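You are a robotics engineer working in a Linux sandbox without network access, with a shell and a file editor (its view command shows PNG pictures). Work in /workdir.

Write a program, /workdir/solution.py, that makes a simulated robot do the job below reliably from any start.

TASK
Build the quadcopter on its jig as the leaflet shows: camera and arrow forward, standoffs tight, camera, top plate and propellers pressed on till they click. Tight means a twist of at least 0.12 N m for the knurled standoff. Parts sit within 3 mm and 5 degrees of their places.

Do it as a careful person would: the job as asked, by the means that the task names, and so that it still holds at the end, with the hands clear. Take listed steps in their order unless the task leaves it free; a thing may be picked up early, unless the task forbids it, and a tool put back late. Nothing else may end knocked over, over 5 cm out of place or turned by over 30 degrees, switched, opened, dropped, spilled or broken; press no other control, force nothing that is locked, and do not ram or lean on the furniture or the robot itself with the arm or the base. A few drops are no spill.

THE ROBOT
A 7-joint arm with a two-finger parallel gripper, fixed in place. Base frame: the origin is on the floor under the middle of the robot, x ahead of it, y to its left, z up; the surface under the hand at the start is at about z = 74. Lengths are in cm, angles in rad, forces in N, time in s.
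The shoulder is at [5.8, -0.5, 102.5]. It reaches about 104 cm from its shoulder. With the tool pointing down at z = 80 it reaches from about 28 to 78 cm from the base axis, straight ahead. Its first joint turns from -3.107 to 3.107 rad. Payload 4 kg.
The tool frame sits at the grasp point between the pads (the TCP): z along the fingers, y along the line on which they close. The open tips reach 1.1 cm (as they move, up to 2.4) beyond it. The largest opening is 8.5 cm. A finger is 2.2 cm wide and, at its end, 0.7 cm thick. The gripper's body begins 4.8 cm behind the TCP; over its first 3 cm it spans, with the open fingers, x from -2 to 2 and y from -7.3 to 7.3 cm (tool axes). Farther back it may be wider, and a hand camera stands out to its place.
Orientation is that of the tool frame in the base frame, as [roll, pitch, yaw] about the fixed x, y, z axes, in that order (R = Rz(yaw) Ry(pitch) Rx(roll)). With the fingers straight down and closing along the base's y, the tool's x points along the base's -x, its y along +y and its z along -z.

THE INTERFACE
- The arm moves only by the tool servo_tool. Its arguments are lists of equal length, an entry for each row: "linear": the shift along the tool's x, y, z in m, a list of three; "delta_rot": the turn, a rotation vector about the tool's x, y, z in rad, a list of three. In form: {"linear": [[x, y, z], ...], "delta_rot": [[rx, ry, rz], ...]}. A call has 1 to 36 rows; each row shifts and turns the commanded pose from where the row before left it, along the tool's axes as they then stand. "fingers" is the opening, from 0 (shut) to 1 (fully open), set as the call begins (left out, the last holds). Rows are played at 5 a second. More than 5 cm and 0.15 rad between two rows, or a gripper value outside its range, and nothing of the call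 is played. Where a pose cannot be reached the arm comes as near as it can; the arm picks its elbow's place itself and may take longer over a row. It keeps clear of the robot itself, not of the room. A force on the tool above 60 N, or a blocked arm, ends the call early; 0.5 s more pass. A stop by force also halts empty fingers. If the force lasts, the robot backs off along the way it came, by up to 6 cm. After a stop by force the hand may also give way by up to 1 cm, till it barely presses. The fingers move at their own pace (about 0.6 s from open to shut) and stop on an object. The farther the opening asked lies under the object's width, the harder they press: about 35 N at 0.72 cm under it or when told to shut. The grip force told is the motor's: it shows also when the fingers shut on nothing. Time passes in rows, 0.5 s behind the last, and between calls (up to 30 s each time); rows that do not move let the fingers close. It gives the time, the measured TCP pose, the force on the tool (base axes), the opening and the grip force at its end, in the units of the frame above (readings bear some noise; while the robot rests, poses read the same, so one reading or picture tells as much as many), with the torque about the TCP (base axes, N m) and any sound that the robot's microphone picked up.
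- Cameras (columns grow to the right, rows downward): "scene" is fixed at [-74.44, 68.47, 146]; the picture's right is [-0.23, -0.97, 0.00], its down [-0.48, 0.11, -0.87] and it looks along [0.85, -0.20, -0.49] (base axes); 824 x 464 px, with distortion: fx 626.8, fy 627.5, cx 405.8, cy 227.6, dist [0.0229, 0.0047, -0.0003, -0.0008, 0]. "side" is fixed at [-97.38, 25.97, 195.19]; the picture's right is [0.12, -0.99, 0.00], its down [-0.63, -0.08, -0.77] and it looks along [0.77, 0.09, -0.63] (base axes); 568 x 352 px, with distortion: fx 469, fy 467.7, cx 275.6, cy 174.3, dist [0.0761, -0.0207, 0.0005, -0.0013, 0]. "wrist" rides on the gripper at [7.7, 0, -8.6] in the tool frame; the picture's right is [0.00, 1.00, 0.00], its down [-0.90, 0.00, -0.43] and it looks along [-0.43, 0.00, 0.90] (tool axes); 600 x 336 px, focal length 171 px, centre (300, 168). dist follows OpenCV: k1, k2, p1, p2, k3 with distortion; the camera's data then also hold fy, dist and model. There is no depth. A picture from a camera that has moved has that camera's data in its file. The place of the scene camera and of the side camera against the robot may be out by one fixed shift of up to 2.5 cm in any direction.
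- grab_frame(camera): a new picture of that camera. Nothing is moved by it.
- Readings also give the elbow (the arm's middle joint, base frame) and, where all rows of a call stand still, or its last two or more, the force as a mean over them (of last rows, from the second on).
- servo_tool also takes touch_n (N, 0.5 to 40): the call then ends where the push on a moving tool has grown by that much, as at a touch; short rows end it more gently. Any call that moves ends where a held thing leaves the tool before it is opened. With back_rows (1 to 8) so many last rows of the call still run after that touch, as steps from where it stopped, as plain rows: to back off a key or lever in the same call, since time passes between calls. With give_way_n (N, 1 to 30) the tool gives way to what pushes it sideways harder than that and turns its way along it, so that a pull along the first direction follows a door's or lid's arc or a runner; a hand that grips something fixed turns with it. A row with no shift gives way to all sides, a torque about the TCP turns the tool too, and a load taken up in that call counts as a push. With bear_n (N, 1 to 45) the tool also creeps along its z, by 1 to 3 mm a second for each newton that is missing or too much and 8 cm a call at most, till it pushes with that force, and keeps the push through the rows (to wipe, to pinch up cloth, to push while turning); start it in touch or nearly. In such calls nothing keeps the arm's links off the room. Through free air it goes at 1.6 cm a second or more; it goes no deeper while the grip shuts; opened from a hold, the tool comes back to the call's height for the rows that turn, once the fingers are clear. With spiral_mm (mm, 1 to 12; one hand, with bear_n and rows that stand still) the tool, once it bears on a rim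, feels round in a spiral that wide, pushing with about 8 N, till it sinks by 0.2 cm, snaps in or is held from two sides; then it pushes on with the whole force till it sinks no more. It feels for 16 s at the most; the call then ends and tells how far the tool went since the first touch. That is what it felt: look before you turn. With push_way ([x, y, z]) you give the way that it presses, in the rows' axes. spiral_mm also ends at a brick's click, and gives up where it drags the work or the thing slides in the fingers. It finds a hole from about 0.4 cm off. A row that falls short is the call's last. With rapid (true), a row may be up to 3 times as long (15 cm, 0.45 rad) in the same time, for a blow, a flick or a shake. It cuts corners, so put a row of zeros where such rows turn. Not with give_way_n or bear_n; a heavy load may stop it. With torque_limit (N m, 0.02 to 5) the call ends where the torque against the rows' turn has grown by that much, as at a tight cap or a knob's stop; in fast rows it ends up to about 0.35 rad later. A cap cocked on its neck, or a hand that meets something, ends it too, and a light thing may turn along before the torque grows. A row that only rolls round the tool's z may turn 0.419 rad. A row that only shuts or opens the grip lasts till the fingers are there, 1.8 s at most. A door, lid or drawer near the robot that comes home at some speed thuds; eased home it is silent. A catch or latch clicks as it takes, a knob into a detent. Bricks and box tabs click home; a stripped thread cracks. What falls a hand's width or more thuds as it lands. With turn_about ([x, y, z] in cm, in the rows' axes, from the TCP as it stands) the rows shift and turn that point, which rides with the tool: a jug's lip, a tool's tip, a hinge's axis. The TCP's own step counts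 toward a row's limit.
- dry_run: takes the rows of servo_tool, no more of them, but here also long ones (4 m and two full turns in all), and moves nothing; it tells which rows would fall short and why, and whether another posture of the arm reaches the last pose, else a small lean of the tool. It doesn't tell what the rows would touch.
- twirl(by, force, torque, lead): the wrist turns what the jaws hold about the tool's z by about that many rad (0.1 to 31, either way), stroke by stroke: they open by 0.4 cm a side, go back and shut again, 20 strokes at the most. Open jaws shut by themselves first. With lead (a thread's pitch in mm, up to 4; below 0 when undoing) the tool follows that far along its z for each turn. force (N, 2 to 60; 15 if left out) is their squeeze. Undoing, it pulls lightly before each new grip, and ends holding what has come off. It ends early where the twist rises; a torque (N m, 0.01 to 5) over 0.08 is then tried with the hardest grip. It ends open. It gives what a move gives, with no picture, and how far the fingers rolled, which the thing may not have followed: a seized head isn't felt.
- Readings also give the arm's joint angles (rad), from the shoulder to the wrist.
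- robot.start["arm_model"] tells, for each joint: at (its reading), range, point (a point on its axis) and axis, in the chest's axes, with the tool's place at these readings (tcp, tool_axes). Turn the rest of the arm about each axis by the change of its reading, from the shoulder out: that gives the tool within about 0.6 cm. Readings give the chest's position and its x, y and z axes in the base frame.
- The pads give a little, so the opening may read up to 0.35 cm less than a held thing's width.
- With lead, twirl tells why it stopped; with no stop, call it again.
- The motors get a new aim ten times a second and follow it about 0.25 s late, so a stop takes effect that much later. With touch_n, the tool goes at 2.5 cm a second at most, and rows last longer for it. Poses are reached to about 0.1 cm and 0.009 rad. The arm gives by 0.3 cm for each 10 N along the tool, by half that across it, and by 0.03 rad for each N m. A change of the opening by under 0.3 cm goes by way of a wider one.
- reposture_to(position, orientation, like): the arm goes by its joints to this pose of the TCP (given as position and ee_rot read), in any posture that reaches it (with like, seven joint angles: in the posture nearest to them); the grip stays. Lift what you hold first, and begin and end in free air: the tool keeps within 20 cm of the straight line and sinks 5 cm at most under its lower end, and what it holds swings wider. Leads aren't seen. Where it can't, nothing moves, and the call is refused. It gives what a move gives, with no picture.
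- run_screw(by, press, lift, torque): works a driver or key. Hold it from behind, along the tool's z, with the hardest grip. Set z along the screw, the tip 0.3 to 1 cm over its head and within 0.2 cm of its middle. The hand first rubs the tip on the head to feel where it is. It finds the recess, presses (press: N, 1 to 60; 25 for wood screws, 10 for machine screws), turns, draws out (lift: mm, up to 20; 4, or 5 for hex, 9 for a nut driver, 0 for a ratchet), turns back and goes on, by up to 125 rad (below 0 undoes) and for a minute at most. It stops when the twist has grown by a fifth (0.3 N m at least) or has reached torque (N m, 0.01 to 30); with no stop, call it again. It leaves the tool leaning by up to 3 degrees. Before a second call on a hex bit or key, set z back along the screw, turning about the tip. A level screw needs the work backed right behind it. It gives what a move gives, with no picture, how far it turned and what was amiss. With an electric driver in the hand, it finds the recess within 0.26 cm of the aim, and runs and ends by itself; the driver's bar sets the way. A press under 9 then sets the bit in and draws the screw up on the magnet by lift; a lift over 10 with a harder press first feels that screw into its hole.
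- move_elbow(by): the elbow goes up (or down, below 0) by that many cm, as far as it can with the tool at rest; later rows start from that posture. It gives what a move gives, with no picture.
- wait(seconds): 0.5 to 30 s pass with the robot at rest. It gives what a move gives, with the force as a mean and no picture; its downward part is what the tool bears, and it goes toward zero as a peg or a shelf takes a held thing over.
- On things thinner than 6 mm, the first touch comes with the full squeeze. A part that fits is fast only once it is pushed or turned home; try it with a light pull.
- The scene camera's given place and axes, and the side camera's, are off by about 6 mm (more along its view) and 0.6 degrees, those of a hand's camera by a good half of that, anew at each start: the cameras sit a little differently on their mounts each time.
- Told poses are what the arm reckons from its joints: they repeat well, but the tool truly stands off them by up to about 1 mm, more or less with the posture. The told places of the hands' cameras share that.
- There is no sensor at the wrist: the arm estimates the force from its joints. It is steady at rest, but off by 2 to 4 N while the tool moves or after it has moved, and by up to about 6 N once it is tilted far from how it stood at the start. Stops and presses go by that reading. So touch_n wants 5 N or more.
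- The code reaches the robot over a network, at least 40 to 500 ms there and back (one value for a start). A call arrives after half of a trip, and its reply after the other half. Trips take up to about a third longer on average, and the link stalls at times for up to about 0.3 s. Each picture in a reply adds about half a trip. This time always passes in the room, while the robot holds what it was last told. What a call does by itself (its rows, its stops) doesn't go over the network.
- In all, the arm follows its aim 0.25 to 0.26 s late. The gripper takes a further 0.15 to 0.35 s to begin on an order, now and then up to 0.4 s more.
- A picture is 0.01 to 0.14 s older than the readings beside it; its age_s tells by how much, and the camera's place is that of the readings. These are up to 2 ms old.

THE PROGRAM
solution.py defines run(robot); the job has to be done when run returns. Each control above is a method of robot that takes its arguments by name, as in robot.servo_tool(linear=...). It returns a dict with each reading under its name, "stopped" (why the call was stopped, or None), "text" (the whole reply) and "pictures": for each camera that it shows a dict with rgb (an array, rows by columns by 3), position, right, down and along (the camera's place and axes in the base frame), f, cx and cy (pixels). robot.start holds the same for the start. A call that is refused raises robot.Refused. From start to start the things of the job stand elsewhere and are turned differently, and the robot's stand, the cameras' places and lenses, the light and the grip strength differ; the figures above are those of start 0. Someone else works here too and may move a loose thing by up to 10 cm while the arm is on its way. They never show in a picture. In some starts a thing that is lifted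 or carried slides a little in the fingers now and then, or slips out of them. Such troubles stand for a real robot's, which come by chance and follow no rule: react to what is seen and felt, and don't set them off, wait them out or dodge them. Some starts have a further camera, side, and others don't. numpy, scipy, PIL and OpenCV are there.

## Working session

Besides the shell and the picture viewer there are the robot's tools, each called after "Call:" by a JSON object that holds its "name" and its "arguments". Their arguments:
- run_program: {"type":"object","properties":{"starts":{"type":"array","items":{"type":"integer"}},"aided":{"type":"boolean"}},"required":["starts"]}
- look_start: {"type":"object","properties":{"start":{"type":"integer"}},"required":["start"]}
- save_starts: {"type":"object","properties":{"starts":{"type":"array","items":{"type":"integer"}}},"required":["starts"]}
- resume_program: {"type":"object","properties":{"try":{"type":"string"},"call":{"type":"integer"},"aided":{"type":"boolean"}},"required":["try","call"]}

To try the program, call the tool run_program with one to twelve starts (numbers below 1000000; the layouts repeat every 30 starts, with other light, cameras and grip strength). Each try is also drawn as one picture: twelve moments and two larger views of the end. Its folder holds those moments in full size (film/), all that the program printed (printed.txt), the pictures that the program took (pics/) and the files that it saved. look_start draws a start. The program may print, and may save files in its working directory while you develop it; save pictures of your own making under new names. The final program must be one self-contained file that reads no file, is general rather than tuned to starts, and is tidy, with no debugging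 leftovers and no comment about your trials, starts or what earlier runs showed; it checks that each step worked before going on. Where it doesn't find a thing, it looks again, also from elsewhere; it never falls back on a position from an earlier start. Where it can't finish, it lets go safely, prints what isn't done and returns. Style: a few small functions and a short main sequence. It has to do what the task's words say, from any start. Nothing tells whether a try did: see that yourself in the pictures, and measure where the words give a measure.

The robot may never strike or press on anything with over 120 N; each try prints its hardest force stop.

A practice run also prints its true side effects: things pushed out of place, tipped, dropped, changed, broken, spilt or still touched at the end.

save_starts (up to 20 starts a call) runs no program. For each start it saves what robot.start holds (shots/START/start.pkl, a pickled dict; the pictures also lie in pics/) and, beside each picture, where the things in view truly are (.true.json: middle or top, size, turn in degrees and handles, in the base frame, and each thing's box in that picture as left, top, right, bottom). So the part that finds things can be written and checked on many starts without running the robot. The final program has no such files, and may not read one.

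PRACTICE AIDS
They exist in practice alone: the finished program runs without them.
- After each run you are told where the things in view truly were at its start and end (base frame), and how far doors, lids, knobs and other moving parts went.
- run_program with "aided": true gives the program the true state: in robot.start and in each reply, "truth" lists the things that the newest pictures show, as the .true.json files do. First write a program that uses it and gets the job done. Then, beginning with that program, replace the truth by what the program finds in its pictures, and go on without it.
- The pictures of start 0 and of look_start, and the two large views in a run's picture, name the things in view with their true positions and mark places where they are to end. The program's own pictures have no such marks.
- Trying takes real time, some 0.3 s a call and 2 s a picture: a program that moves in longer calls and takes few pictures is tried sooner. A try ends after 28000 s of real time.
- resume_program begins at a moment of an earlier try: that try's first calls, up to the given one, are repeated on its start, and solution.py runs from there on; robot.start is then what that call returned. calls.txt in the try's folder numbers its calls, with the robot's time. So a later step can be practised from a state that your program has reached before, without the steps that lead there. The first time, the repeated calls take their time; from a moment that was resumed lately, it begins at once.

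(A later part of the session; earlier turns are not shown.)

```bash
cd /workdir/dev; cat s5_find.py s6_search.py
```

```text
# ---------------------------------------------------------------- finding the jig

BENCH_HEIGHT = 74.0
JIG = Shape(jig_pieces(), 0.25)
BENCH = Shape([box((-20, 16), (-52, 52), (-1, 0), GREY)], 20)
LENS, LINE_OF_SIGHT = np.array([7.7, 0, -8.6]), np.array([-0.43, 0, 0.9])


def over(radius, azimuth, z, roll):
    """The tool pointing down, placed about the shoulder."""
    return tool_pose(SHOULDER * [1, 1, 0] + polar(radius, azimuth, z), azimuth + roll)


def facing(point, heading, lean, z):
    """The tool at height z, with the point in the middle of its picture."""
    T = tool_pose((0, 0, 0), heading) @ pose(turn=lean * Y)
    lens, sight = place(T, LENS), place(T, LINE_OF_SIGHT)
    return shifted(T, point + sight * (z + lens[2] - point[2]) / sight[2] - lens)


def spots(image, radius):
    """How much a round spot stands out from its surroundings."""
    span = np.arange(-int(radius) - 5, int(radius) + 6)
    away = np.hypot(*np.meshgrid(span, span))
    inner, ring = away < radius - 0.5, (away > radius + 1) & (away < radius + 5)
    return cv2.filter2D(image, -1, inner / inner.sum() - ring / ring.sum())


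def peaks(image, apart, count):
    rows, columns = np.nonzero(image >= cv2.dilate(image, np.ones((apart, apart))))
    order = np.argsort(-image[rows, columns])[:count]
    return list(zip(rows[order], columns[order]))


def find_jig(view, cell=0.3):
    """The hub and its four posts are yellower than what is round them."""
    span = np.arange(-50, 50, cell)
    grid = np.dstack([*np.meshgrid(view.eye[0] + span, view.eye[1] + span), np.full((len(span),) * 2, BENCH_HEIGHT + 2.6)])
    colours = view.colours(view.pixels(grid))
    yellow = (colours[..., :2].min(-1) - colours[..., 2]) / (colours.max(-1) + 0.2) * view.lookup(view.open, grid)
    yellow = np.float32(np.clip(yellow, -0.03, 0.13))
    hubs = spots(yellow, 3.4 / cell)
    posts = np.pad(cv2.dilate(spots(yellow, 1.1 / cell), np.ones((3, 3))), 50)
    angles = np.arange(0, np.pi / 2, 0.015)[:, None] + DIAGONALS
    down, right = (np.int32((14 / cell * f(angles)).round()) + 50 for f in (np.sin, np.cos))
    guesses = []
    for row, column in peaks(hubs, 9, 20):
        scores = posts[row + down, column + right].clip(0).sum(1) + 2 * hubs[row, column]
        guesses.append((scores.max(), pose(grid[row, column] - 2.6 * Z, (angles[scores.argmax(), 0] - np.pi / 4) * Z)))
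    fits = [fit(JIG, T, [view], slack=(1, 1, 1, .02, .02, .1))[0] for _, T in sorted(guesses, key=lambda g: -g[0])[:3]]
    jig, share = max((front(T, [view]) for T in fits), key=lambda found: found[1])
    note('jig', round(share, 2), fp(jig))  #dev
    return jig if share > 0.3 else None


def front(jig, views):
    """Turn the jig's pose so that the arrow fits. Where the arrow is hidden, the front is toward the robot."""
    turned = [jig @ yawed(quarter) for quarter in QUARTERS]
    shares = [support([Edges(JIG, T, view, (), 2) for view in views], T) for T in turned]
    best = np.argmax([share + 0.06 * T[:3, 0] @ unit(SHOULDER - T[:3, 3]) for share, T in zip(shares, turned)])
    return turned[best], shares[best]


def calibrate(jig, views):
    """Fit the jig's pose and the camera's mount together."""
    mount = views[0].mount
    mount.tie(views)
    for reach in (12, 9, 7, 5, 4, 3, 2, 2):
        H, g = np.diag([1, 1, 1, 1e6, 1e6, 1, 1, 1, 1, 1e3, 1e3, 1e3]), np.zeros(12)
        g[3:5] = 1e6 * swing(Z, jig[:3, 2])[:2]
        found = [Edges(JIG, jig, view, (), reach) for view in views]
        for edges in found:
            misfit, J = edges.misfit(jig), np.hstack(edges.slopes(jig, jig[:3, 3]))
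            weighted = J.T * edges.weights(misfit, 0.6 * reach)
            H, g = H + weighted @ J, g + weighted @ misfit
        step = -np.linalg.solve(H, g)
        jig, mount.error = nudged(jig, step[:6], jig[:3, 3]), mount.error @ pose(step[6:9], step[9:])
    note('calibrated', fp(jig), fm(gap(mount.error, np.eye(4), np.zeros(3))), (mount.shift * 10).round(1), np.round([support([e], jig) for e in found], 2))  #dev
    return front(jig, views)


def locate_jig(hand):
    hand.unfold(0.35)
    for radius, azimuth in ((42, .35), (46, .8), (44, -.2), (52, .35), (46, 1.3), (46, -.8)):
        hand.go(over(radius, azimuth, 104, 0), fingers=1)
        views = [hand.look()]
        jig = find_jig(views[0])
        if jig is None:
            continue
        ahead = bearing(jig @ DOWN)
        for roll, lean, z in ((0, -.3, 17), (-1.3, .35, 18), (-2.4, -.45, 13), (0, 0, 13), (1.3, .35, 18), (2.4, -.45, 13)):
            hand.go(facing(place(jig, 2.5 * Z), ahead + roll, lean, jig[2, 3] + z))
            views.append(hand.look((BENCH, jig)))
        jig, share = calibrate(jig, views)
        if share > 0.35:
            return jig, views
        hand.mount.error = np.eye(4)
        hand.go(shifted(hand.aim, 15 * Z))
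    return None, []


# ---------------------------------------------------------------- finding the parts

CHANCE = np.random.default_rng(0)
RACKS, LEAFLET, LEAFLET_ROOM = Shape(rack_pieces(), 0.4), Shape(leaflet_pieces(), 0.7), Shape(leaflet_room(), 1.5)
SHEET, CRADLE = Shape(sheet_pieces(30), 1.0), Shape(cradle_pieces())
CLUTTER, BENCH_TOP = Shape(clutter_pieces(), 1.5), Shape([box((-32, 26), (-65, 65), (-1, 4), GREY)], 20)
SIGHTS = unit(np.random.default_rng(1).normal(size=(200, 3)))


class Thing:
    """A part, where it is believed to be. trust is the share of it that the pictures bear out."""

    def __init__(self, kind, T, trust=1.0):
        self.kind, self.shape, self.T, self.trust, self.views = kind, kind.shape, T, trust, []

    @property
    def middle(self):
        return place(self.T, self.shape.middle)

    @property
    def cloud(self):
        return place(self.T, self.shape.cloud)

    def distance(self, points):
        return self.shape.depth(place(inv(self.T), np.atleast_2d(points)))


def bodies(things):
    return [(thing.shape, thing.T) for thing in things]


@lru_cache(None)
def patches(shape, count):
    """Some points of the skin, their normals, their paints and the area that each stands for from each of the SIGHTS."""
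    painted = np.flatnonzero(shape.skin_paint != MIXED)
    index = painted[np.linspace(0, len(painted) - 1, count).astype(int)]
    points, paints = shape.skin[index], shape.skin_paint[index]
    eyes = shape.middle - 1000 * SIGHTS
    seen = [shape.cast(eye, unit(points - eye))[0] > norm(points - eye) - 0.3 for eye in eyes]
    worth = np.select([paints == DARK, paints == WHITE, paints == GOLD], [0.6, 0.6, 2.5], 1)
    area = np.float32(seen * worth * shape.pitch ** 2 * len(painted) / len(index))
    return np.float32(np.c_[points, np.ones(len(index))].T), np.float32(shape.facing[index].T), paints, area


def evidence(shape, poses, views, count=200):
    """For each pose, the area whose colours bear the shape out, and the share of the visible area that this is."""
    points, facing, paints, areas = patches(shape, count)
    total, most = 0, 0
    for view in views:
        local = np.float32(inv(view.camera) @ poses)[:, :3]
        x, y, z = (local @ points).transpose(1, 0, 2)
        scale = np.float32(view.focal) / np.maximum(z, 1)
        column, row = (np.int32(a * scale + np.float32(c + 0.5)) for a, c in zip((x, y), view.centre))
        inside = (column > 0) & (column < view.size[0]) & (row > 0) & (row < view.size[1])
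        codes = view.codes.ravel()[(row * view.size[0] + column) * inside] * inside
        sight = np.float32(np.einsum("nij,ni->nj", local[:, :, :3], unit(local @ np.r_[shape.middle, 1])))
        area = np.maximum(-sight @ facing, 0) * areas[(sight @ SIGHTS.T).argmax(1)] / len(views)
        total, most = total + (area * GAIN[paints, codes]).sum(1), most + (area * (codes > 0)).sum(1)
    return total, total / (most + 0.2)


def jittered(poses, pivot, spread):
    """Random neighbours of the poses. spread is along and about the base's axes."""
    steps = CHANCE.normal(size=(len(poses), 6)) * spread * CHANCE.uniform(0.2, 1, (len(poses), 1))
    result = poses.copy()
    result[:, :3, :3] = Rotation.from_rotvec(steps[:, 3:]).as_matrix() @ poses[:, :3, :3]
    result[:, :3, 3] += steps[:, :3] + (poses - result)[:, :3, :3] @ pivot
    return result


def breed(poses, merit, pivot, spread, rounds=8):
    """The best pose that a few rounds of choosing and jittering give."""
    for k in range(rounds):
        best = poses[np.argsort(-merit(poses))[:max(40 - 6 * k, 8)]]
        poses = np.vstack([best, jittered(np.resize(best, (160, 4, 4)), pivot, np.array(spread) * 0.8 ** k)])
    return poses[merit(poses).argmax()]


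def turned_at_random(count, yaw, tilt=0.0):
    turns = Rotation.from_rotvec(CHANCE.normal(size=(count, 3)) * [tilt, tilt, 0])
    poses = np.tile(np.eye(4), (count, 1, 1))
    poses[:, :3, :3] = (turns * Rotation.from_rotvec(CHANCE.uniform(-yaw, yaw, (count, 1)) * Z)).as_matrix()
    return poses


def find_leaflet(jig, views):
    poses = turned_at_random(1500, 0.6)
    poses[:, :2, 3] = CHANCE.uniform((-30, -25), (-12, 25), (len(poses), 2))
    T = breed(jig @ poses, lambda poses: evidence(LEAFLET, poses, views, 600)[1], np.zeros(3), (2, 3, 0, 0, 0, .1), 14)
    return fit(SHEET, T, views, (), (12, 8, 4), (1, 2, .001, .0001, .0001, .1))[0]


def sharpness(view, points):
    """How much a view's word counts at these points."""
    ray = points - view.eye
    return (view.lookup(view.codes, points) > 0) * (20 * ray[..., 2] / (ray ** 2).sum(-1)) ** 4


def votes(views, points):
    """For each vivid paint, the share of the views that show it at these points."""
    total, weight = 0, 0.002
    for view in views:
        counts = sharpness(view, points)
        total, weight = total + counts * LIKE[:len(VIVID), view.lookup(view.codes, points)], weight + counts
    return total / weight


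def seeds(shares, grid):
    """The points of the grid at which the views agree best on a paint."""
    shares = cv2.GaussianBlur(np.float32(shares), (0, 0), 0.7).reshape(grid.shape[:3])
    best = shares.max(2) + CHANCE.uniform(0, 0.01, shares.shape[:2])
    return [grid[row, column, shares[row, column].argmax()] for row, column in peaks(best, 7, 60) if best[row, column] > 0.3]


class Sighting(Thing):
    """A guess at a part, and what it is worth in the views."""

    def __init__(self, kind, T, views, floor, odds):
        super().__init__(kind, T.copy())
        self.rest, self.odds = kind.rest_of(T), odds
        self.views, self.floor, self.support = views, floor, None
        self.weigh()

    def search(self, seed):
        """Go to where the colours round the seed are explained best."""
        tilts = 0.1, 0.1 if seed[2] < self.floor + 4 else 0.6
        poses = np.vstack([turned_at_random(300, np.pi, tilt) for tilt in tilts]) @ self.rest
        points = CHANCE.choice(self.shape.skin[self.shape.skin_paint == self.kind.paint], len(poses))
        poses[:, :3, 3] = seed - np.einsum("nij,nj->ni", poses[:, :3, :3], points)
        self.T = breed(poses, self.merit, self.shape.middle, (.7, .7, .4, .15, .15, .25), 6)
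        if self.kind.squarish:
            poses = np.array([self.polished(self.T @ yawed(quarter)) for quarter in QUARTERS])
            self.T = poses[self.merit(poses).argmax()]
        self.weigh()
        return self

    def polished(self, T):
        spread = .4, .4, .4, .12, .12, .15
        return breed(np.vstack([T[None], jittered(np.tile(T, (80, 1, 1)), self.shape.middle, spread)]), self.merit,
                     self.shape.middle, spread, 3)

    def merit(self, poses):
        """Resting poses that explain much count most. Poses that reach into the bench are lifted out of it."""
        lift = (poses[:, 2, :3] @ self.shape.corners.T).min(1) + poses[:, 2, 3] - self.floor
        poses[:, 2, 3] -= np.minimum(lift, 0)
        area, share = evidence(self.shape, poses, self.views)
        tilt = np.arccos(np.clip(poses[:, 2, :3] @ self.rest[2, :3], -1, 1))
        return area * abs(share) * (1 - 0.3 * np.minimum(tilt, 1) - 0.03 * np.clip(lift, 0, 3) - 0.2 * (self.rest[2, 2] < 1))

    def weigh(self):
        self.worth = self.odds * self.merit(self.T[None])[0] * (0.4 + (0.7 if self.support is None else self.support))
        if self.kind is CLAMP:  # Only its cradle tells it from the bottom plate.
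            self.worth *= 0.55 + 0.6 * ramp(evidence(CRADLE, self.T[None], self.views)[1][0], 0, 0.5)
        self.area, self.trust = (float(a[0]) for a in evidence(self.shape, self.T[None], self.views))

    def sharpen(self, others):
        """Fit the edges."""
        self.T, self.support = fit(self.shape, self.polished(self.T), self.views, others, (4, 3, 2), (.5, .5, .5, .2, .2, .2))
        self.weigh()


def best_views(views, point):
    return sorted(views, key=lambda view: -sharpness(view, point))[:4]


def detect(wanted, views, jig, low, high, others=(), expected=(), unlikely=(), cell=0.5):
    """The parts between two corners of the jig's frame, no more of a kind than are wanted.
    What one part explains is not counted for the next."""
    def guess(kind, T, point):
        return Sighting(kind, T, best_views(views, point), jig[2, 3], 0.7 if kind in unlikely else 1)

    grid = place(jig, np.stack(np.meshgrid(np.arange(low[0], high[0], cell), np.arange(low[1], high[1], cell),
                                           np.arange(0.5, high[2], 1.1)), -1))
    found, wanted, shares = [], Counter(wanted), votes(views, grid)
    for paints in ((RED, BLUE, GREEN, ORANGE), (DARK,), (GOLD,)):
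        rivals = [guess(thing.kind, thing.T, thing.middle) for thing in expected if thing.kind.paint in paints]
        for paint, seed in ((paint, seed) for paint in paints for seed in seeds(shares[paint], grid)):
            if any(thing.distance(seed) < 0.3 for thing in found) or votes(best_views(views, seed), seed)[paint] < 0.25:
                continue
            for kind in (kind for kind in +wanted if kind.paint == paint):
                for rest in kind.rests:
                    if not any(r.kind is kind and r.trust > 0.8 and r.distance(seed) < 0.7 for r in rivals):
                        rivals.append(guess(kind, rest, seed).search(seed))
        while rivals := [r for r in rivals if wanted[r.kind] and r.trust > 0.25 and r.area > 0.13 * r.kind.area]:
            best = max(rivals, key=lambda r: r.worth)
            if best.support is None:
                best.sharpen([*others, *bodies(found)])
                note('  ?', best.kind.name, fp(inv(jig) @ best.T), 'area %.1f of %.1f trust %.2f sup %.2f' % (best.area, best.kind.area, best.trust, best.support)) if VERBOSE else 0  #dev
                continue
            rivals.remove(best)
            if best.support > 0.15:
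                found.append(Thing(best.kind, best.T, best.trust * best.support))
                wanted[best.kind] -= 1
                for view in views:
                    view.disregard(bodies([best]))
                for rival in rivals:
                    rival.weigh()
    return found


def identify(thing, views, others, floor, bonus=0.0):
    """Fit the part's pose and those that look like it. Gives the best of them and its support."""
    def rated(start, head_start=0.0, reaches=(5, 3, 2, 2)):
        T, share = fit(thing.shape, start, views, others, reaches, (.5, .5, .5, .2, .2, .2))
        cloud = place(T, thing.shape.cloud)
        height = cloud[:, 2].min() - floor
        air = min(height, *(shape.depth(place(inv(P), cloud)).min() for shape, P in others if overlap(shape, P, cloud)), 9)
        return share + head_start - 0.3 * ramp(air, 0.2, 0.5) - 0.3 * ramp(-height, 0.2, 0.5), T, share

    fits = [rated(thing.T, bonus), rated(thing.T, bonus, (2, 2)), *(rated(thing.T @ guise) for guise in thing.kind.guises)]
    for _ in range(20):
        best = max(fits, key=lambda r: r[0])
        if best[2] < 0.55:
            fits.append(rated(jittered(best[1][None], thing.shape.middle, (.6, .6, .8, .2, .2, .1))[0], 0, (7, 5, 3, 2)))
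    return max(fits, key=lambda r: r[0])[1:]


def looks_plain(T, views):
    """Whether the face of a board that is seen has neither ribs nor an arrow, as its underside."""
    along = np.linspace(-1.45, 1.45, 40)
    grid = place(T, np.dstack(np.broadcast_arrays(along, np.linspace(-.5, .5, 8)[:, None], .45)))
    lines = [view.colours(view.pixels(grid)).mean((0, 2)) for view in views if view.lookup(view.open, grid).all()]
    relief = [np.std(line - np.polyval(np.polyfit(along, line, 2), along)) / line.mean() for line in lines]
    return max(relief, default=1) < 0.04


def overlap(shape, T, cloud):
    return norm(cloud - place(T, shape.middle)).min() < shape.radius + 1
```

```bash
cd /workdir/dev; cat s9_main.py; python3 -c "import pyflakes; print(pyflakes.__version__)"
```

```text
# ---------------------------------------------------------------- the job

def survey(hand, jig):
    """Pictures of the whole bench from two arcs."""
    ahead, views = bearing(jig @ DOWN), []
    for radius, z, roll, sweep in ((52, 21, 1.57, np.linspace(1.1, -1.1, 9)), (60, 25, 0, np.linspace(-1, 1, 6))):
        for azimuth in ahead + sweep:
            start = bearing(hand.aim)
            hand.go(*(over(radius, a, jig[2, 3] + z, roll) for a in np.linspace(start, azimuth, 2 + int(abs(azimuth - start) / 0.4))[1:]))
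            views.append(hand.look((BENCH, jig)))
    return views


def search(worker, kind):
    """The handiest loose part of the kind. If none is known, the bench is searched from above and then from close by."""
    bench = worker.bench
    places = 2 * bench.mishaps[-1:] + [thing.middle for thing in bench.lifted] + [None]
    places += list(place(bench.jig, [(x, y, 1) for y in (25, 50, 0, -25, -50) for x in (10, -12)]))
    for point in places:
        if any(thing.kind is kind and not bench.doubted(thing) for thing in bench.loose):
            break
        worker.survey() if point is None else worker.look_round(point)
    return min((thing for thing in bench.loose if thing.kind is kind), default=None,
               key=lambda t: 200 * bench.doubted(t) + 50 * len(bench.lying_on(t)) + norm(t.middle - bench.jig[:3, 3]))


def advance(worker, thing, seat=None, urge=0):
    """One move toward fitting a part: move what hinders it, stand it where it can be taken straight, or fit it."""
    bench = worker.bench
    for _ in range(4):
        thing = worker.examine(thing)
        if thing is None or (thing.kind in PROPELLERS and tilt_of(thing.T) > 2 and worker.topple(thing)):
            return
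        first = bench.first_to_move(thing)
        if first is thing or first is None:
            break
        note(' first', first.kind.name)  #dev
        thing, seat = first, None
    if first is None or not thing.views:
        if thing.trust > 0.55 and lowest(thing.T, thing.shape.corners) < bench.floor + 2:
            if worker.shove(thing, [polar(1, angle) for angle in AROUND]):
                return
        bench.doubts.append(Thing(thing.kind, thing.T))
        raise Trouble("no way to take the part")
    plan = bench.plan(thing)
    if seat:
        direct = bench.plan(thing, seat.T @ thing.kind.turns)
        plan = direct if direct.cost < plan.cost + 1.5 + urge else plan
    note(' plan', 'aside' if plan.seat is None else 'direct', 'at %.1f %.1f %.1f' % tuple(plan.grip.pose[:3, 3]), 'w %.1f lean %.0f cost %.2f' % (plan.grip.width, np.degrees(plan.grip.lean), plan.cost))  #dev
    if plan.seat is None:
        worker.grasp(thing, plan.grip)
        worker.lift()
        worker.put_aside()
    else:
        worker.install(thing, plan)


def fit_part(worker, seat):
    """Tells whether the part got onto its seat."""
    bench, count = worker.bench, len(worker.bench.built)
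    worker.hand.clicked = False
    note('==', seat.kind.name, 't %.0f cpu %.0f' % (worker.hand.time, _tm.process_time()))  #dev
    for tries in range(20):
        try:
            if seat.kind in (CAMERA, *PROPELLERS) and tries % 4 == 0:
                worker.find_seat(seat, [CLAMP] if seat.kind is CAMERA else ARMS)
            thing = search(worker, seat.kind)
            if thing is None:
                return False
            hindering = [other for other in bench.in_the_way(seat) if other is not thing]
            advance(worker, hindering[0]) if hindering else advance(worker, thing, seat, 0.5 * tries)
        except Trouble as trouble:
            note('!!', trouble, extra(worker.hand))  #dev
            print(f"{seat.kind.name}: {trouble}")
            worker.recover()
        if len(bench.built) > count:
            return True
    return False


def run(robot):
    cv2.setNumThreads(1)
    hand = Hand(robot)
    jig, views = locate_jig(hand)
    if jig is None:
        return print("Nothing is built: the jig was not found.")
    views = views[1:] + survey(hand, jig)
    worker = Worker(hand, Bench(jig, find_leaflet(jig, views)))
    worker.bench.update(views)
    del views
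    report(worker.bench)  #dev
    for number, seat in enumerate(worker.bench.airframe):
        if not fit_part(worker, seat):
            print("Not fitted:", ", ".join(kind.name for kind, _ in STEPS[number:]))
            break
    with suppress(Trouble):
        worker.travel(over(40, bearing(jig @ DOWN), jig[2, 3] + 25, 0), fingers=1)
    finish(worker)  #devTraceback (most recent call last):
  File "<string>", line 1, in <module>
    import pyflakes; print(pyflakes.__version__)
    ^^^^^^^^^^^^^^^
ModuleNotFoundError: No module named 'pyflakes'
```

```bash
cd /workdir/dev; cat s7_plan.py
```

```text
# ---------------------------------------------------------------- planning

CARRY = 9.5
PLAY = 0.9
STEEPEST = 1.0
AROUND = np.arange(16) * np.pi / 8
MAP_CORNER, MAP_CELL, MAP_SIZE = np.array([-32, -67]), 0.5, (124, 268)


def posture_cost(T):
    """How awkward these poses of the tool are for the arm; inf where it can't take them."""
    up, ahead = -T[..., :3, 2], T[..., :3, 0]
    wrist = T[..., :3, 3] + WRIST * up - SHOULDER
    span, azimuth = norm(wrist), np.arctan2(wrist[..., 1], wrist[..., 0])
    droop = np.arccos(np.clip((span ** 2 + FOREARM ** 2 - UPPER_ARM ** 2) / (2 * span * FOREARM), -1, 1))
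    pitch = np.arcsin(wrist[..., 2] / span) - droop
    flat = (up[..., 0] + 1j * up[..., 1]) * np.exp(-1j * azimuth)
    wrist_bend = (flat.real + 1j * up[..., 2]) * -np.exp(-1j * pitch)
    level = ahead - ahead[..., 2:] / (1.000001 + up[..., 2:]) * (up + Z)
    heading = wrap(np.arctan2(level[..., 1], level[..., 0]) - azimuth)
    lean = np.arccos(np.clip(up[..., 2], -1, 1))
    roll = abs(heading - 0.4 * flat.imag) + 0.4 * lean
    able = ((span > NEAREST) & (span < FARTHEST) & (azimuth < LEFTMOST) & (wrist_bend.real > -0.35) & (roll < 2.8)
            & (lean < STEEPEST + 0.15))
    strain = (0.4 * ramp(span, FARTHEST - 3, FARTHEST) + 0.5 * ramp(roll, 2, 2.8) + 0.8 * ramp(wrist_bend.imag, -0.1, 0.3)
              + 0.4 * ramp(azimuth, LEFTMOST - 0.4, LEFTMOST))
    return np.where(able, lean + strain, np.inf)


def within_reach(T):
    """The pose, shifted toward or away from the shoulder if need be."""
    wrist = place(T, -WRIST * Z) - SHOULDER
    near, far = (np.sqrt(max(span ** 2 - wrist[2] ** 2, 400)) for span in (NEAREST, FARTHEST))
    radius = norm(wrist[:2])
    return shifted(T, wrist * [1, 1, 0] * (np.clip(radius, near, far) / radius - 1))


def lowest(T, corners):
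    return (T[..., 2, :3] @ corners.T).min(-1) + T[..., 2, 3]


def hull_of(width):
    return hand_shape(round(min(width, 8.5), 1))


def clearance(T, width, cloud):
    """The gap between the hand and the points that it does not pass over."""
    hull = hull_of(width)
    local = place(inv(T), cloud[cloud[:, 2] > lowest(T, hull.corners) - 0.02])
    return hull.depth(local[(abs(local[:, :2]) < 11).all(1)]).min(initial=9)


def crowding(T, width, cloud):
    """The cost of working the fingers here; inf where they would hit something."""
    room = min(clearance(T, width + PLAY, cloud), clearance(T, width, cloud))
    return np.inf if room < 0.08 else 1.5 * ramp(room, 0.7, 0) ** 2


def cheapest(costs, more, patience):
    """The index at which cost and further cost are least, or None. The further cost is worked out only where it matters."""
    best, least = None, np.inf
    for i in np.argsort(costs)[:patience]:
        if costs[i] >= least:
            break
        if (total := costs[i] + more(i)) < least:
            best, least = i, total
    return best


def grounded(T, shape, level=0):
    return shifted(T, (level - lowest(T, shape.corners)) * Z)


def setting_down(kind, held, width, give=0.0):
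    """The most upright way to let go of a held part on the bench: its pose then, the rest it falls to, and the cost."""
    for rest, steepest in product(kind.rests, STEEPEST + give - np.arange(4) * 0.06):
        lean = swing(-(rest @ inv(held))[:3, 2], Z)
        excess = max(norm(lean) - steepest, 0)
        T = grounded(pose(turn=unit(lean) * excess) @ rest, kind.shape)
        steady = max(kind.steady, 0.4 * (tilt_of(rest) > 0.1))
        if excess < steady + 0.06 + give and lowest(T @ inv(held), hull_of(width).corners) > -0.08 - 3 * give:
            return T, rest, tilt_of(rest) + 0.5 * excess
    return grounded(kind.rests[0], kind.shape), kind.rests[0], np.inf


class Grip:
    """A pose of the tool in a part's frame."""

    def __init__(self, kind, T, width, cost):
        self.kind, self.pose, self.width = kind, T, width
        self.lean = np.arccos(np.clip(-T[2, 2], -1, 1))
        blind = T[:2, 0] @ T[:2, 3] > 5
        self.cost = cost + 0.3 * blind

    @cached_property
    def extra(self):
        """What it costs if the grip can't stand the part upright; inf if the hand would hit the part itself."""
        cloud = place(inv(self.pose), self.kind.shape.cloud)
        if any(hull_of(self.width + play).depth(cloud).min() < room for play, room in ((0, -.05), (.3, .03), (PLAY, .03))):
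            return np.inf
        return 2 * setting_down(self.kind, inv(self.pose), self.width)[2]


@lru_cache(None)
def pad_poses(width, height, steep):
    """Poses of the tool on a handle, leaning about the line of closing, each with what it costs."""
    line, poses = np.linspace(0.01, height, 12)[:, None] * Z, []
    for flip, lean in product((0, np.pi), np.arange(-9, 10) * np.pi / 18):
        T = yawed(flip) @ DOWN @ pose(turn=lean * Y)
        low = -np.sign(T[2, 0] + 1e-9)
        corner, inward = (1.1 * low, 0, reach_of_tips(width)), -low * np.sign(T[0, 0])
        aslant = steep and abs(lean) > 0.6
        offsets = (.9, .6, .3, -.3, -.6) if aslant else [max(0.3, 1.1 - 1.7 * abs(lean))] * int(abs(lean) < 0.9)
        for offset, level in product(offsets, (-.4, 0, .2, .4, .6)[1 - aslant:]):
            G = pose((-inward * offset, 0, level * height)) @ T @ inv(pose(corner))
            on_pad = place(inv(G), line)
            share = np.mean((abs(on_pad[:, 0]) < 1.11) & (on_pad[:, 2] < corner[2]))
            if share > 0.3:
                poses.append((G, 0.5 * abs(lean) + 3 * (1 - share) ** 2 + 0.2 * abs(level)))
    return poses


@lru_cache(None)
def grips_of(kind):
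    return [Grip(kind, frame @ G, width, cost + more) for frame, width, height, cost in kind.handles
            for G, more in pad_poses(width, height, len(kind.rests) > 1)]


def righting_grips(kind, rest):
    """Poses of the tool, one of each direction, that take a part from this rest and can stand it upright."""
    rest, poses = grounded(rest, kind.shape), {}
    for grip in grips_of(kind):
        direction = tuple(grip.pose[:3, :3].round(2).ravel())
        if direction not in poses and grip.lean < STEEPEST + kind.steady + 0.06:
            if lowest(rest @ grip.pose, hull_of(grip.width).corners) > 0.05 and grip.extra < 1.5:
                poses[direction] = rest @ grip.pose
    return np.reshape(list(poses.values()), (-1, 4, 4))


@lru_cache(None)
def pushers():
    """Openings and poses of the tool for a push along x at the origin: with both fingers shut, or with one of them alone."""
    both = [(0, tool_pose((0, 0, 0), quarter) @ pose(turn=lean * Y) @ pose(-reach_of_tips(0) * Z))
            for quarter, lean in product(QUARTERS, (0, .4, -.4, .8, -.8))]
    alone = [(8.5, tool_pose((0, 0, 0), side * np.pi / 2, -lean * Y) @ pose((0, side * 4.25, -reach_of_tips(8.5))))
             for side, lean in product((1, -1), (0, .6, .8, 1))]
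    return both + alone


Plan = namedtuple("Plan", "grip seat cost")
Stroke = namedtuple("Stroke", "start end width drags")


def choose_grip(thing, cloud, floor, failures, seats=None):
    """The cheapest grip on the thing. With seats, only one that also works at one of them."""
    limit = 0.01 if thing.kind is STANDOFF else 0.36
    grips = [grip for grip in grips_of(thing.kind) if seats is None or grip.lean < limit]
    if seats is not None and any(sits_over(thing, seat) for seat in seats):
        seats = seats[[np.argmax(seats[:, :3, 0] @ thing.T[:3, 0])]]
    poses = np.array([grip.pose for grip in grips])
    tools = thing.T @ poses
    costs = [grip.cost for grip in grips] + posture_cost(tools) + 0.1 * posture_cost(shifted(tools, 3 * Z))
    for T in failures:
        costs += 1.2 * (norm(tools[:, :3, 3] - T[:3, 3]) < 1.5) * (abs(tools[:, :3, 1] @ T[:3, 1]) > 0.95)
    there = np.zeros((1, len(grips)))
    if seats is not None:
        there = posture_cost(seats[:, None] @ poses) + posture_cost(shifted(seats[:, None] @ poses, 3 * Z))
    near = cloud[norm(cloud - thing.middle) < 40]
    pressed = pose(-0.3 * thing.kind.clicks * Z)  # Fingertips that meet the airframe keep a part from clicking.
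    best = Plan(None, None, np.inf)
    for i in np.argsort(costs + there.min(0)):
        grip = grips[i]
        if costs[i] + there[:, i].min() >= best.cost:
            break
        if lowest(tools[i], hull_of(grip.width).corners) < floor or costs[i] + grip.extra >= best.cost:
            continue
        cost = costs[i] + grip.extra + crowding(tools[i], grip.width, near)
        for k in np.argsort(there[:, i]):
            if cost + there[k, i] < best.cost:
                seat = None if seats is None else seats[k]
                total = cost + there[k, i] + (0 if seat is None else crowding(seat @ pressed @ grip.pose, grip.width, cloud))
                if total < best.cost:
                    best = Plan(grip, seat, total)
    return best


def sits_over(thing, seat):
    """Whether the part is already on the studs, pins or socket of its seat."""
    off = gap(thing.T, seat, thing.shape.middle)
    turned = 0 if thing.kind.spins else abs(off[5])
    return norm(off[:2]) < 0.25 and -0.4 < off[2] < thing.kind.entry and tilt_of(thing.T) < 0.12 and turned < 0.08


def overhang(upper, lower):
    """How many points of one thing lie over the other."""
    if norm(upper.middle - lower.middle) > upper.shape.radius + lower.shape.radius:
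        return 0
    eye, points = place(inv(lower.T), lower.middle + 1000 * Z), place(inv(lower.T), upper.cloud)
    distance = lower.shape.cast(eye, unit(points - eye))[0]
    return np.sum(np.isfinite(distance) & (distance > norm(points - eye)))


class Bench:
    """What is known of the bench: the jig, the leaflet, the loose parts and the fitted ones."""

    def __init__(self, jig, leaflet):
        self.jig, self.leaflet, self.floor = jig, leaflet, jig[2, 3]
        self.loose, self.built, self.lifted = [], [], []
        self.failures, self.doubts, self.bad_spots, self.mishaps = [], [], [], []
        self.fixed = [(JIG, jig), (RACKS, jig)]
        self.fixed_cloud = np.vstack([place(T, shape.cloud) for shape, T in [*self.fixed, (LEAFLET_ROOM, leaflet)]])
        self.airframe = [Thing(kind, jig @ seat) for kind, seat in STEPS]

    def bodies(self, without=None):
        return self.fixed + bodies(thing for thing in self.built + self.loose if thing is not without)

    def cloud(self, things):
        return np.vstack([self.fixed_cloud, *(thing.cloud for thing in self.built + things)])

    def others(self, thing):
        return [other for other in self.loose if other is not thing]

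    def wanted(self):
        return Counter(kind for kind, _ in STEPS) - Counter(thing.kind for thing in self.built)

    def update(self, views, point=None, radius=65):
        """Find the loose parts anew, all of them or those round a point."""
        middle = np.zeros(2) if point is None else place(inv(self.jig), point)[:2]
        low, high = np.maximum(middle - radius, (-30, -64)), np.minimum(middle + radius, (25, 64))
        near = [thing for thing in self.loose if abs(place(inv(self.jig), thing.middle)[:2] - middle).max() < radius]
        far = [thing for thing in self.loose if thing not in near]
        seated = self.seated(views) if abs(middle).max() < radius else []
        for view in views:
            view.confine([(BENCH_TOP, self.jig)])
            view.disregard([(LEAFLET_ROOM, self.leaflet), (CLUTTER, self.jig), *bodies(self.built + seated + far)])
        unseen = self.wanted() - Counter(thing.kind for thing in far if thing.trust > 0.4 and not self.doubted(thing))
        fresh = seated + detect(self.wanted(), views, self.jig, low, (*high, 8 if self.built else 4),
                                self.fixed + bodies(self.built + far), near, set(self.wanted()) - set(unseen))
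        ranked = sorted(fresh + far, key=lambda thing: self.doubted(thing) - thing.trust - 0.25 * (thing in fresh))
        self.loose = [thing for kind, count in self.wanted().items() for thing in [t for t in ranked if t.kind is kind][:count]]
        return [thing for thing in fresh if thing in self.loose]

    def seated(self, views):
        """The next plate or board, if it lies on its seat. A search misses it there, since it leaves the airframe out."""
        seat = self.airframe[len(self.built)]
        if seat.kind not in (CLAMP, CONTROLLER, FLIGHT, TOP):
            return []
        views = best_views(views, seat.middle)
        T, share = identify(seat, views, self.fixed + bodies(self.built), self.floor)
        off = gap(T, seat.T, seat.shape.middle)
        colours = evidence(CRADLE if seat.kind is CLAMP else seat.shape, T[None], views)[1][0]
        note(' seated?', fm(off), 'sup %.2f col %.2f' % (share, colours))  #dev
        return [Thing(seat.kind, T, share)] if share > 0.35 and colours > 0.1 and off[2] > -0.4 and norm(off[:2]) < 3 else []

    def doubted(self, thing):
        """Whether eyes or fingers have twice failed to find such a part here."""
        return sum(doubt.kind is thing.kind and norm(doubt.middle - thing.middle) < 2.5 for doubt in self.doubts) > 1

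    def lying_on(self, thing):
        return [other for other in self.others(thing) if overhang(other, thing) > max(3, overhang(thing, other))]

    def plan(self, thing, seats=None):
        return choose_grip(thing, self.cloud(self.others(thing)), self.floor, self.failures, seats)

    def first_to_move(self, thing, waiting=()):
        """The part that has to go first for this one to come free: itself, one on it, one beside it, or None."""
        hindering, free = self.lying_on(thing), self.plan(thing).grip is not None
        if not free and (grip := choose_grip(thing, self.cloud([]), self.floor, self.failures).grip):
            hindering += sorted(self.others(thing), key=lambda t: clearance(thing.T @ grip.pose, grip.width + PLAY, t.cloud))[:1]
        for other in hindering:
            if other not in waiting and (first := self.first_to_move(other, (*waiting, thing))):
                return first
        return thing if free else None

    def in_the_way(self, seat):
        """The loose parts that are on the jig or close to a seat."""
        def on_jig(thing):
            return abs(place(inv(self.jig), thing.cloud)[:, :2]).max(1).min() < 9.5

        return [t for t in self.loose if (on_jig(t) or seat.distance(t.cloud).min() < 1) and not self.doubted(t)]

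    def scraping(self, points, shift, things):
        """How much the points come up against the jig, the airframe and these things on a straight way."""
        cloud = self.cloud(things)
        path = points + np.linspace(0, shift, 2 + int(norm(shift) / 0.4))[:, None]
        gaps = KDTree(cloud[cloud[:, 2] > points[:, 2].min() + 0.3]).query(path, distance_upper_bound=3)[0]
        return np.exp(-gaps / 0.4).sum() / len(points)

    def way_out(self, points):
        """The shifts that bring these points off a peg and out from under the airframe, if they are under it."""
        roof = self.heights(bodies(self.built), -1)
        shifts = [polar(reach, angle) for reach in np.arange(0, 14, 0.5) for angle in AROUND]
        free = [shift for shift in shifts if (points[:, 2] > roof[self.cells(points + shift)]).all()]
        if points[:, 2].min() > self.floor + 2.2 or not free or not free[0].any():
            return []
        airframe = KDTree(np.vstack([thing.cloud for thing in self.built]))
        rise = next((z for z in (1, 0.6, 0.3) if airframe.query(points + z * Z)[0].min() > 0.3), 0.15) * Z
        return [rise, min(free[:80], key=lambda shift: self.scraping(points + rise, shift, self.loose))]

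    def stroke(self, thing, ways, rise):
        """The best stroke that pushes the thing from behind or drags it by its top. None if the fingers have no room."""
        others, points = self.others(thing), thing.cloud
        cloud, bottom, top = self.cloud(others), points[:, 2].min(), points[:, 2].max()
        cloud = cloud[(cloud[:, 2] > bottom + 0.2) & (norm(cloud - thing.middle) < 30)]
        contacts = [(False, side * Y, bottom + share * min(top - bottom, 2), 0.1 * share + 0.4 * abs(side))
                    for side, share in product((0, .9, -.9, 1.8, -1.8), (.25, .55))]
        contacts += [(True, np.array([ahead, side, 0]), top - 0.6, 0.4 + 9 * rise + 0.3 * (ahead + abs(side)))
                     for ahead, side in product((0, .7, 1.4), (0, .9, -.9))]
        reaches, tree, tries, costs = np.arange(8) * 0.4, KDTree(cloud[:, :2]), [], []
        for way in ways:
            gaps = tree.query((points + reaches[:, None, None] * way)[..., :2])[0]
            hemmed = 2 * (3 - np.minimum(gaps, 3).mean(1)) + 0.2 * reaches[::-1]
            toll = self.scraping(points, 2 * way, others) + hemmed.min() + CHANCE.uniform(0, 0.5)
            frame = pose(thing.middle, np.arctan2(way[1], way[0]) * Z)
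            for (width, T), (drags, offset, level, cost) in product(pushers(), contacts):
                start = grounded(frame @ shifted(T, offset), hull_of(width), level)
                tries.append((start, width, drags, way, hemmed - hemmed.min()))
                costs.append(toll + cost + rise * abs(T[0, 1]) + 0.04 * width)

        def path(T, width, drags, way, _):
            while clearance(T, width, points) < 0.25:
                T = shifted(T, 0.1 * Z if drags else -0.2 * way)
            poses = (shifted(T, reach * (way + rise * Z) - 0.45 * drags * Z) for reach in reaches)
            return list(takewhile(lambda T: clearance(T, width, cloud) > 0.1, poses))

        def shortfall(i):
            poses, (_, width, drags, _, losses) = path(*tries[i]), tries[i]
            if len(poses) < 3 or clearance(poses[2], width, points) > 0:
                return np.inf
            if drags and lowest(poses[0], hull_of(width).corners) < top - 0.65:
                return np.inf
            return losses[len(poses) - 1] + ramp(clearance(poses[0], width, cloud), 0.7, 0) ** 2

        best = cheapest(costs + posture_cost(np.array([T for T, *_ in tries])), shortfall, len(tries))
        if best is not None:
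            poses = path(*tries[best])
            return Stroke(poses[0], poses[-1], *tries[best][1:3])

    def cells(self, points):
        """Where the points are on a map of the bench."""
        index = np.int32((place(inv(self.jig), points)[..., :2] - MAP_CORNER) / MAP_CELL)
        return tuple(np.moveaxis(np.clip(index, 0, np.array(MAP_SIZE) - 1), -1, 0))

    def heights(self, things, least):
        """A map of the tops of these bodies."""
        heights = np.full(MAP_SIZE, self.floor + least)
        for cloud in (place(T, shape.cloud) for shape, T in things):
            np.maximum.at(heights, self.cells(cloud), cloud[:, 2])
        return heights

    def ceiling(self):
        """A map of the height at which a part can be carried."""
        return cv2.dilate(self.heights([*self.bodies(), (CLUTTER, self.jig)], 3.9), np.ones((13, 13))) + 1.3

    def room(self):
        """A map of the distance from anything that a part should not be put on."""
        free = np.zeros(MAP_SIZE, np.uint8)
        free[28:110, 8:-8] = 1
        unsearched = self.lifted if len(self.loose) + len(self.built) + 1 < len(STEPS) else []
        free[self.cells(self.cloud(self.loose + self.airframe + unsearched))] = 0
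        return cv2.distanceTransform(cv2.erode(free, np.ones((2, 2))), cv2.DIST_L2, 3) * MAP_CELL

    def free_spot(self, load, width, start):
        """A pose on the bare bench for the held part, from which it is easy to take again."""
        room, (release, rest, _) = self.room(), setting_down(load.kind, load.T, width, 0.06)
        spots = place(self.jig, np.array(list(product(np.arange(-16, 23, 1.0), np.arange(-60, 60, 1.0), [0]))))
        away = norm((spots - SHOULDER)[:, :2])
        spots = spots[(room[self.cells(spots)] > 1.5) & (away > 32) & (away < 66)]
        frames = turned_at_random(6000, np.pi)
        frames[:, :3, 3] = CHANCE.choice(spots, len(frames))
        frames = frames @ pose(-place(release, load.shape.middle) * [1, 1, 0])
        poses, rim = frames @ release, thinned(load.shape.cloud, 1.5)
        gaps = room[self.cells(np.einsum("nij,mj->nmi", poses[:, :3, :3], rim) + poses[:, None, :3, 3])].min(1)
        tools = poses @ inv(load.T)
        costs = (posture_cost(tools) + 0.1 * posture_cost(shifted(tools, 6 * Z)) + 3 * ramp(gaps, 4, 0) ** 2
                 + 0.008 * norm(tools[:, :3, 3] - start) + ramp(norm((poses[:, :3, 3] - SHOULDER)[:, :2]), 64, 72))
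        if tilt_of(rest) > 0.1:
            costs += posture_cost(frames[:, None] @ righting_grips(load.kind, rest)).min(1, initial=4) + 2 * ramp(gaps, 7, 0)
        for point in self.bad_spots:
            costs += 2 * (norm(poses[:, :3, 3] - point) < 8)
        cloud, costs = self.cloud(self.loose), costs + 50 * (gaps < 0.4)
        return poses[cheapest(np.minimum(costs, 999), lambda i: min(crowding(tools[i], width, cloud), 9), 600)]
```

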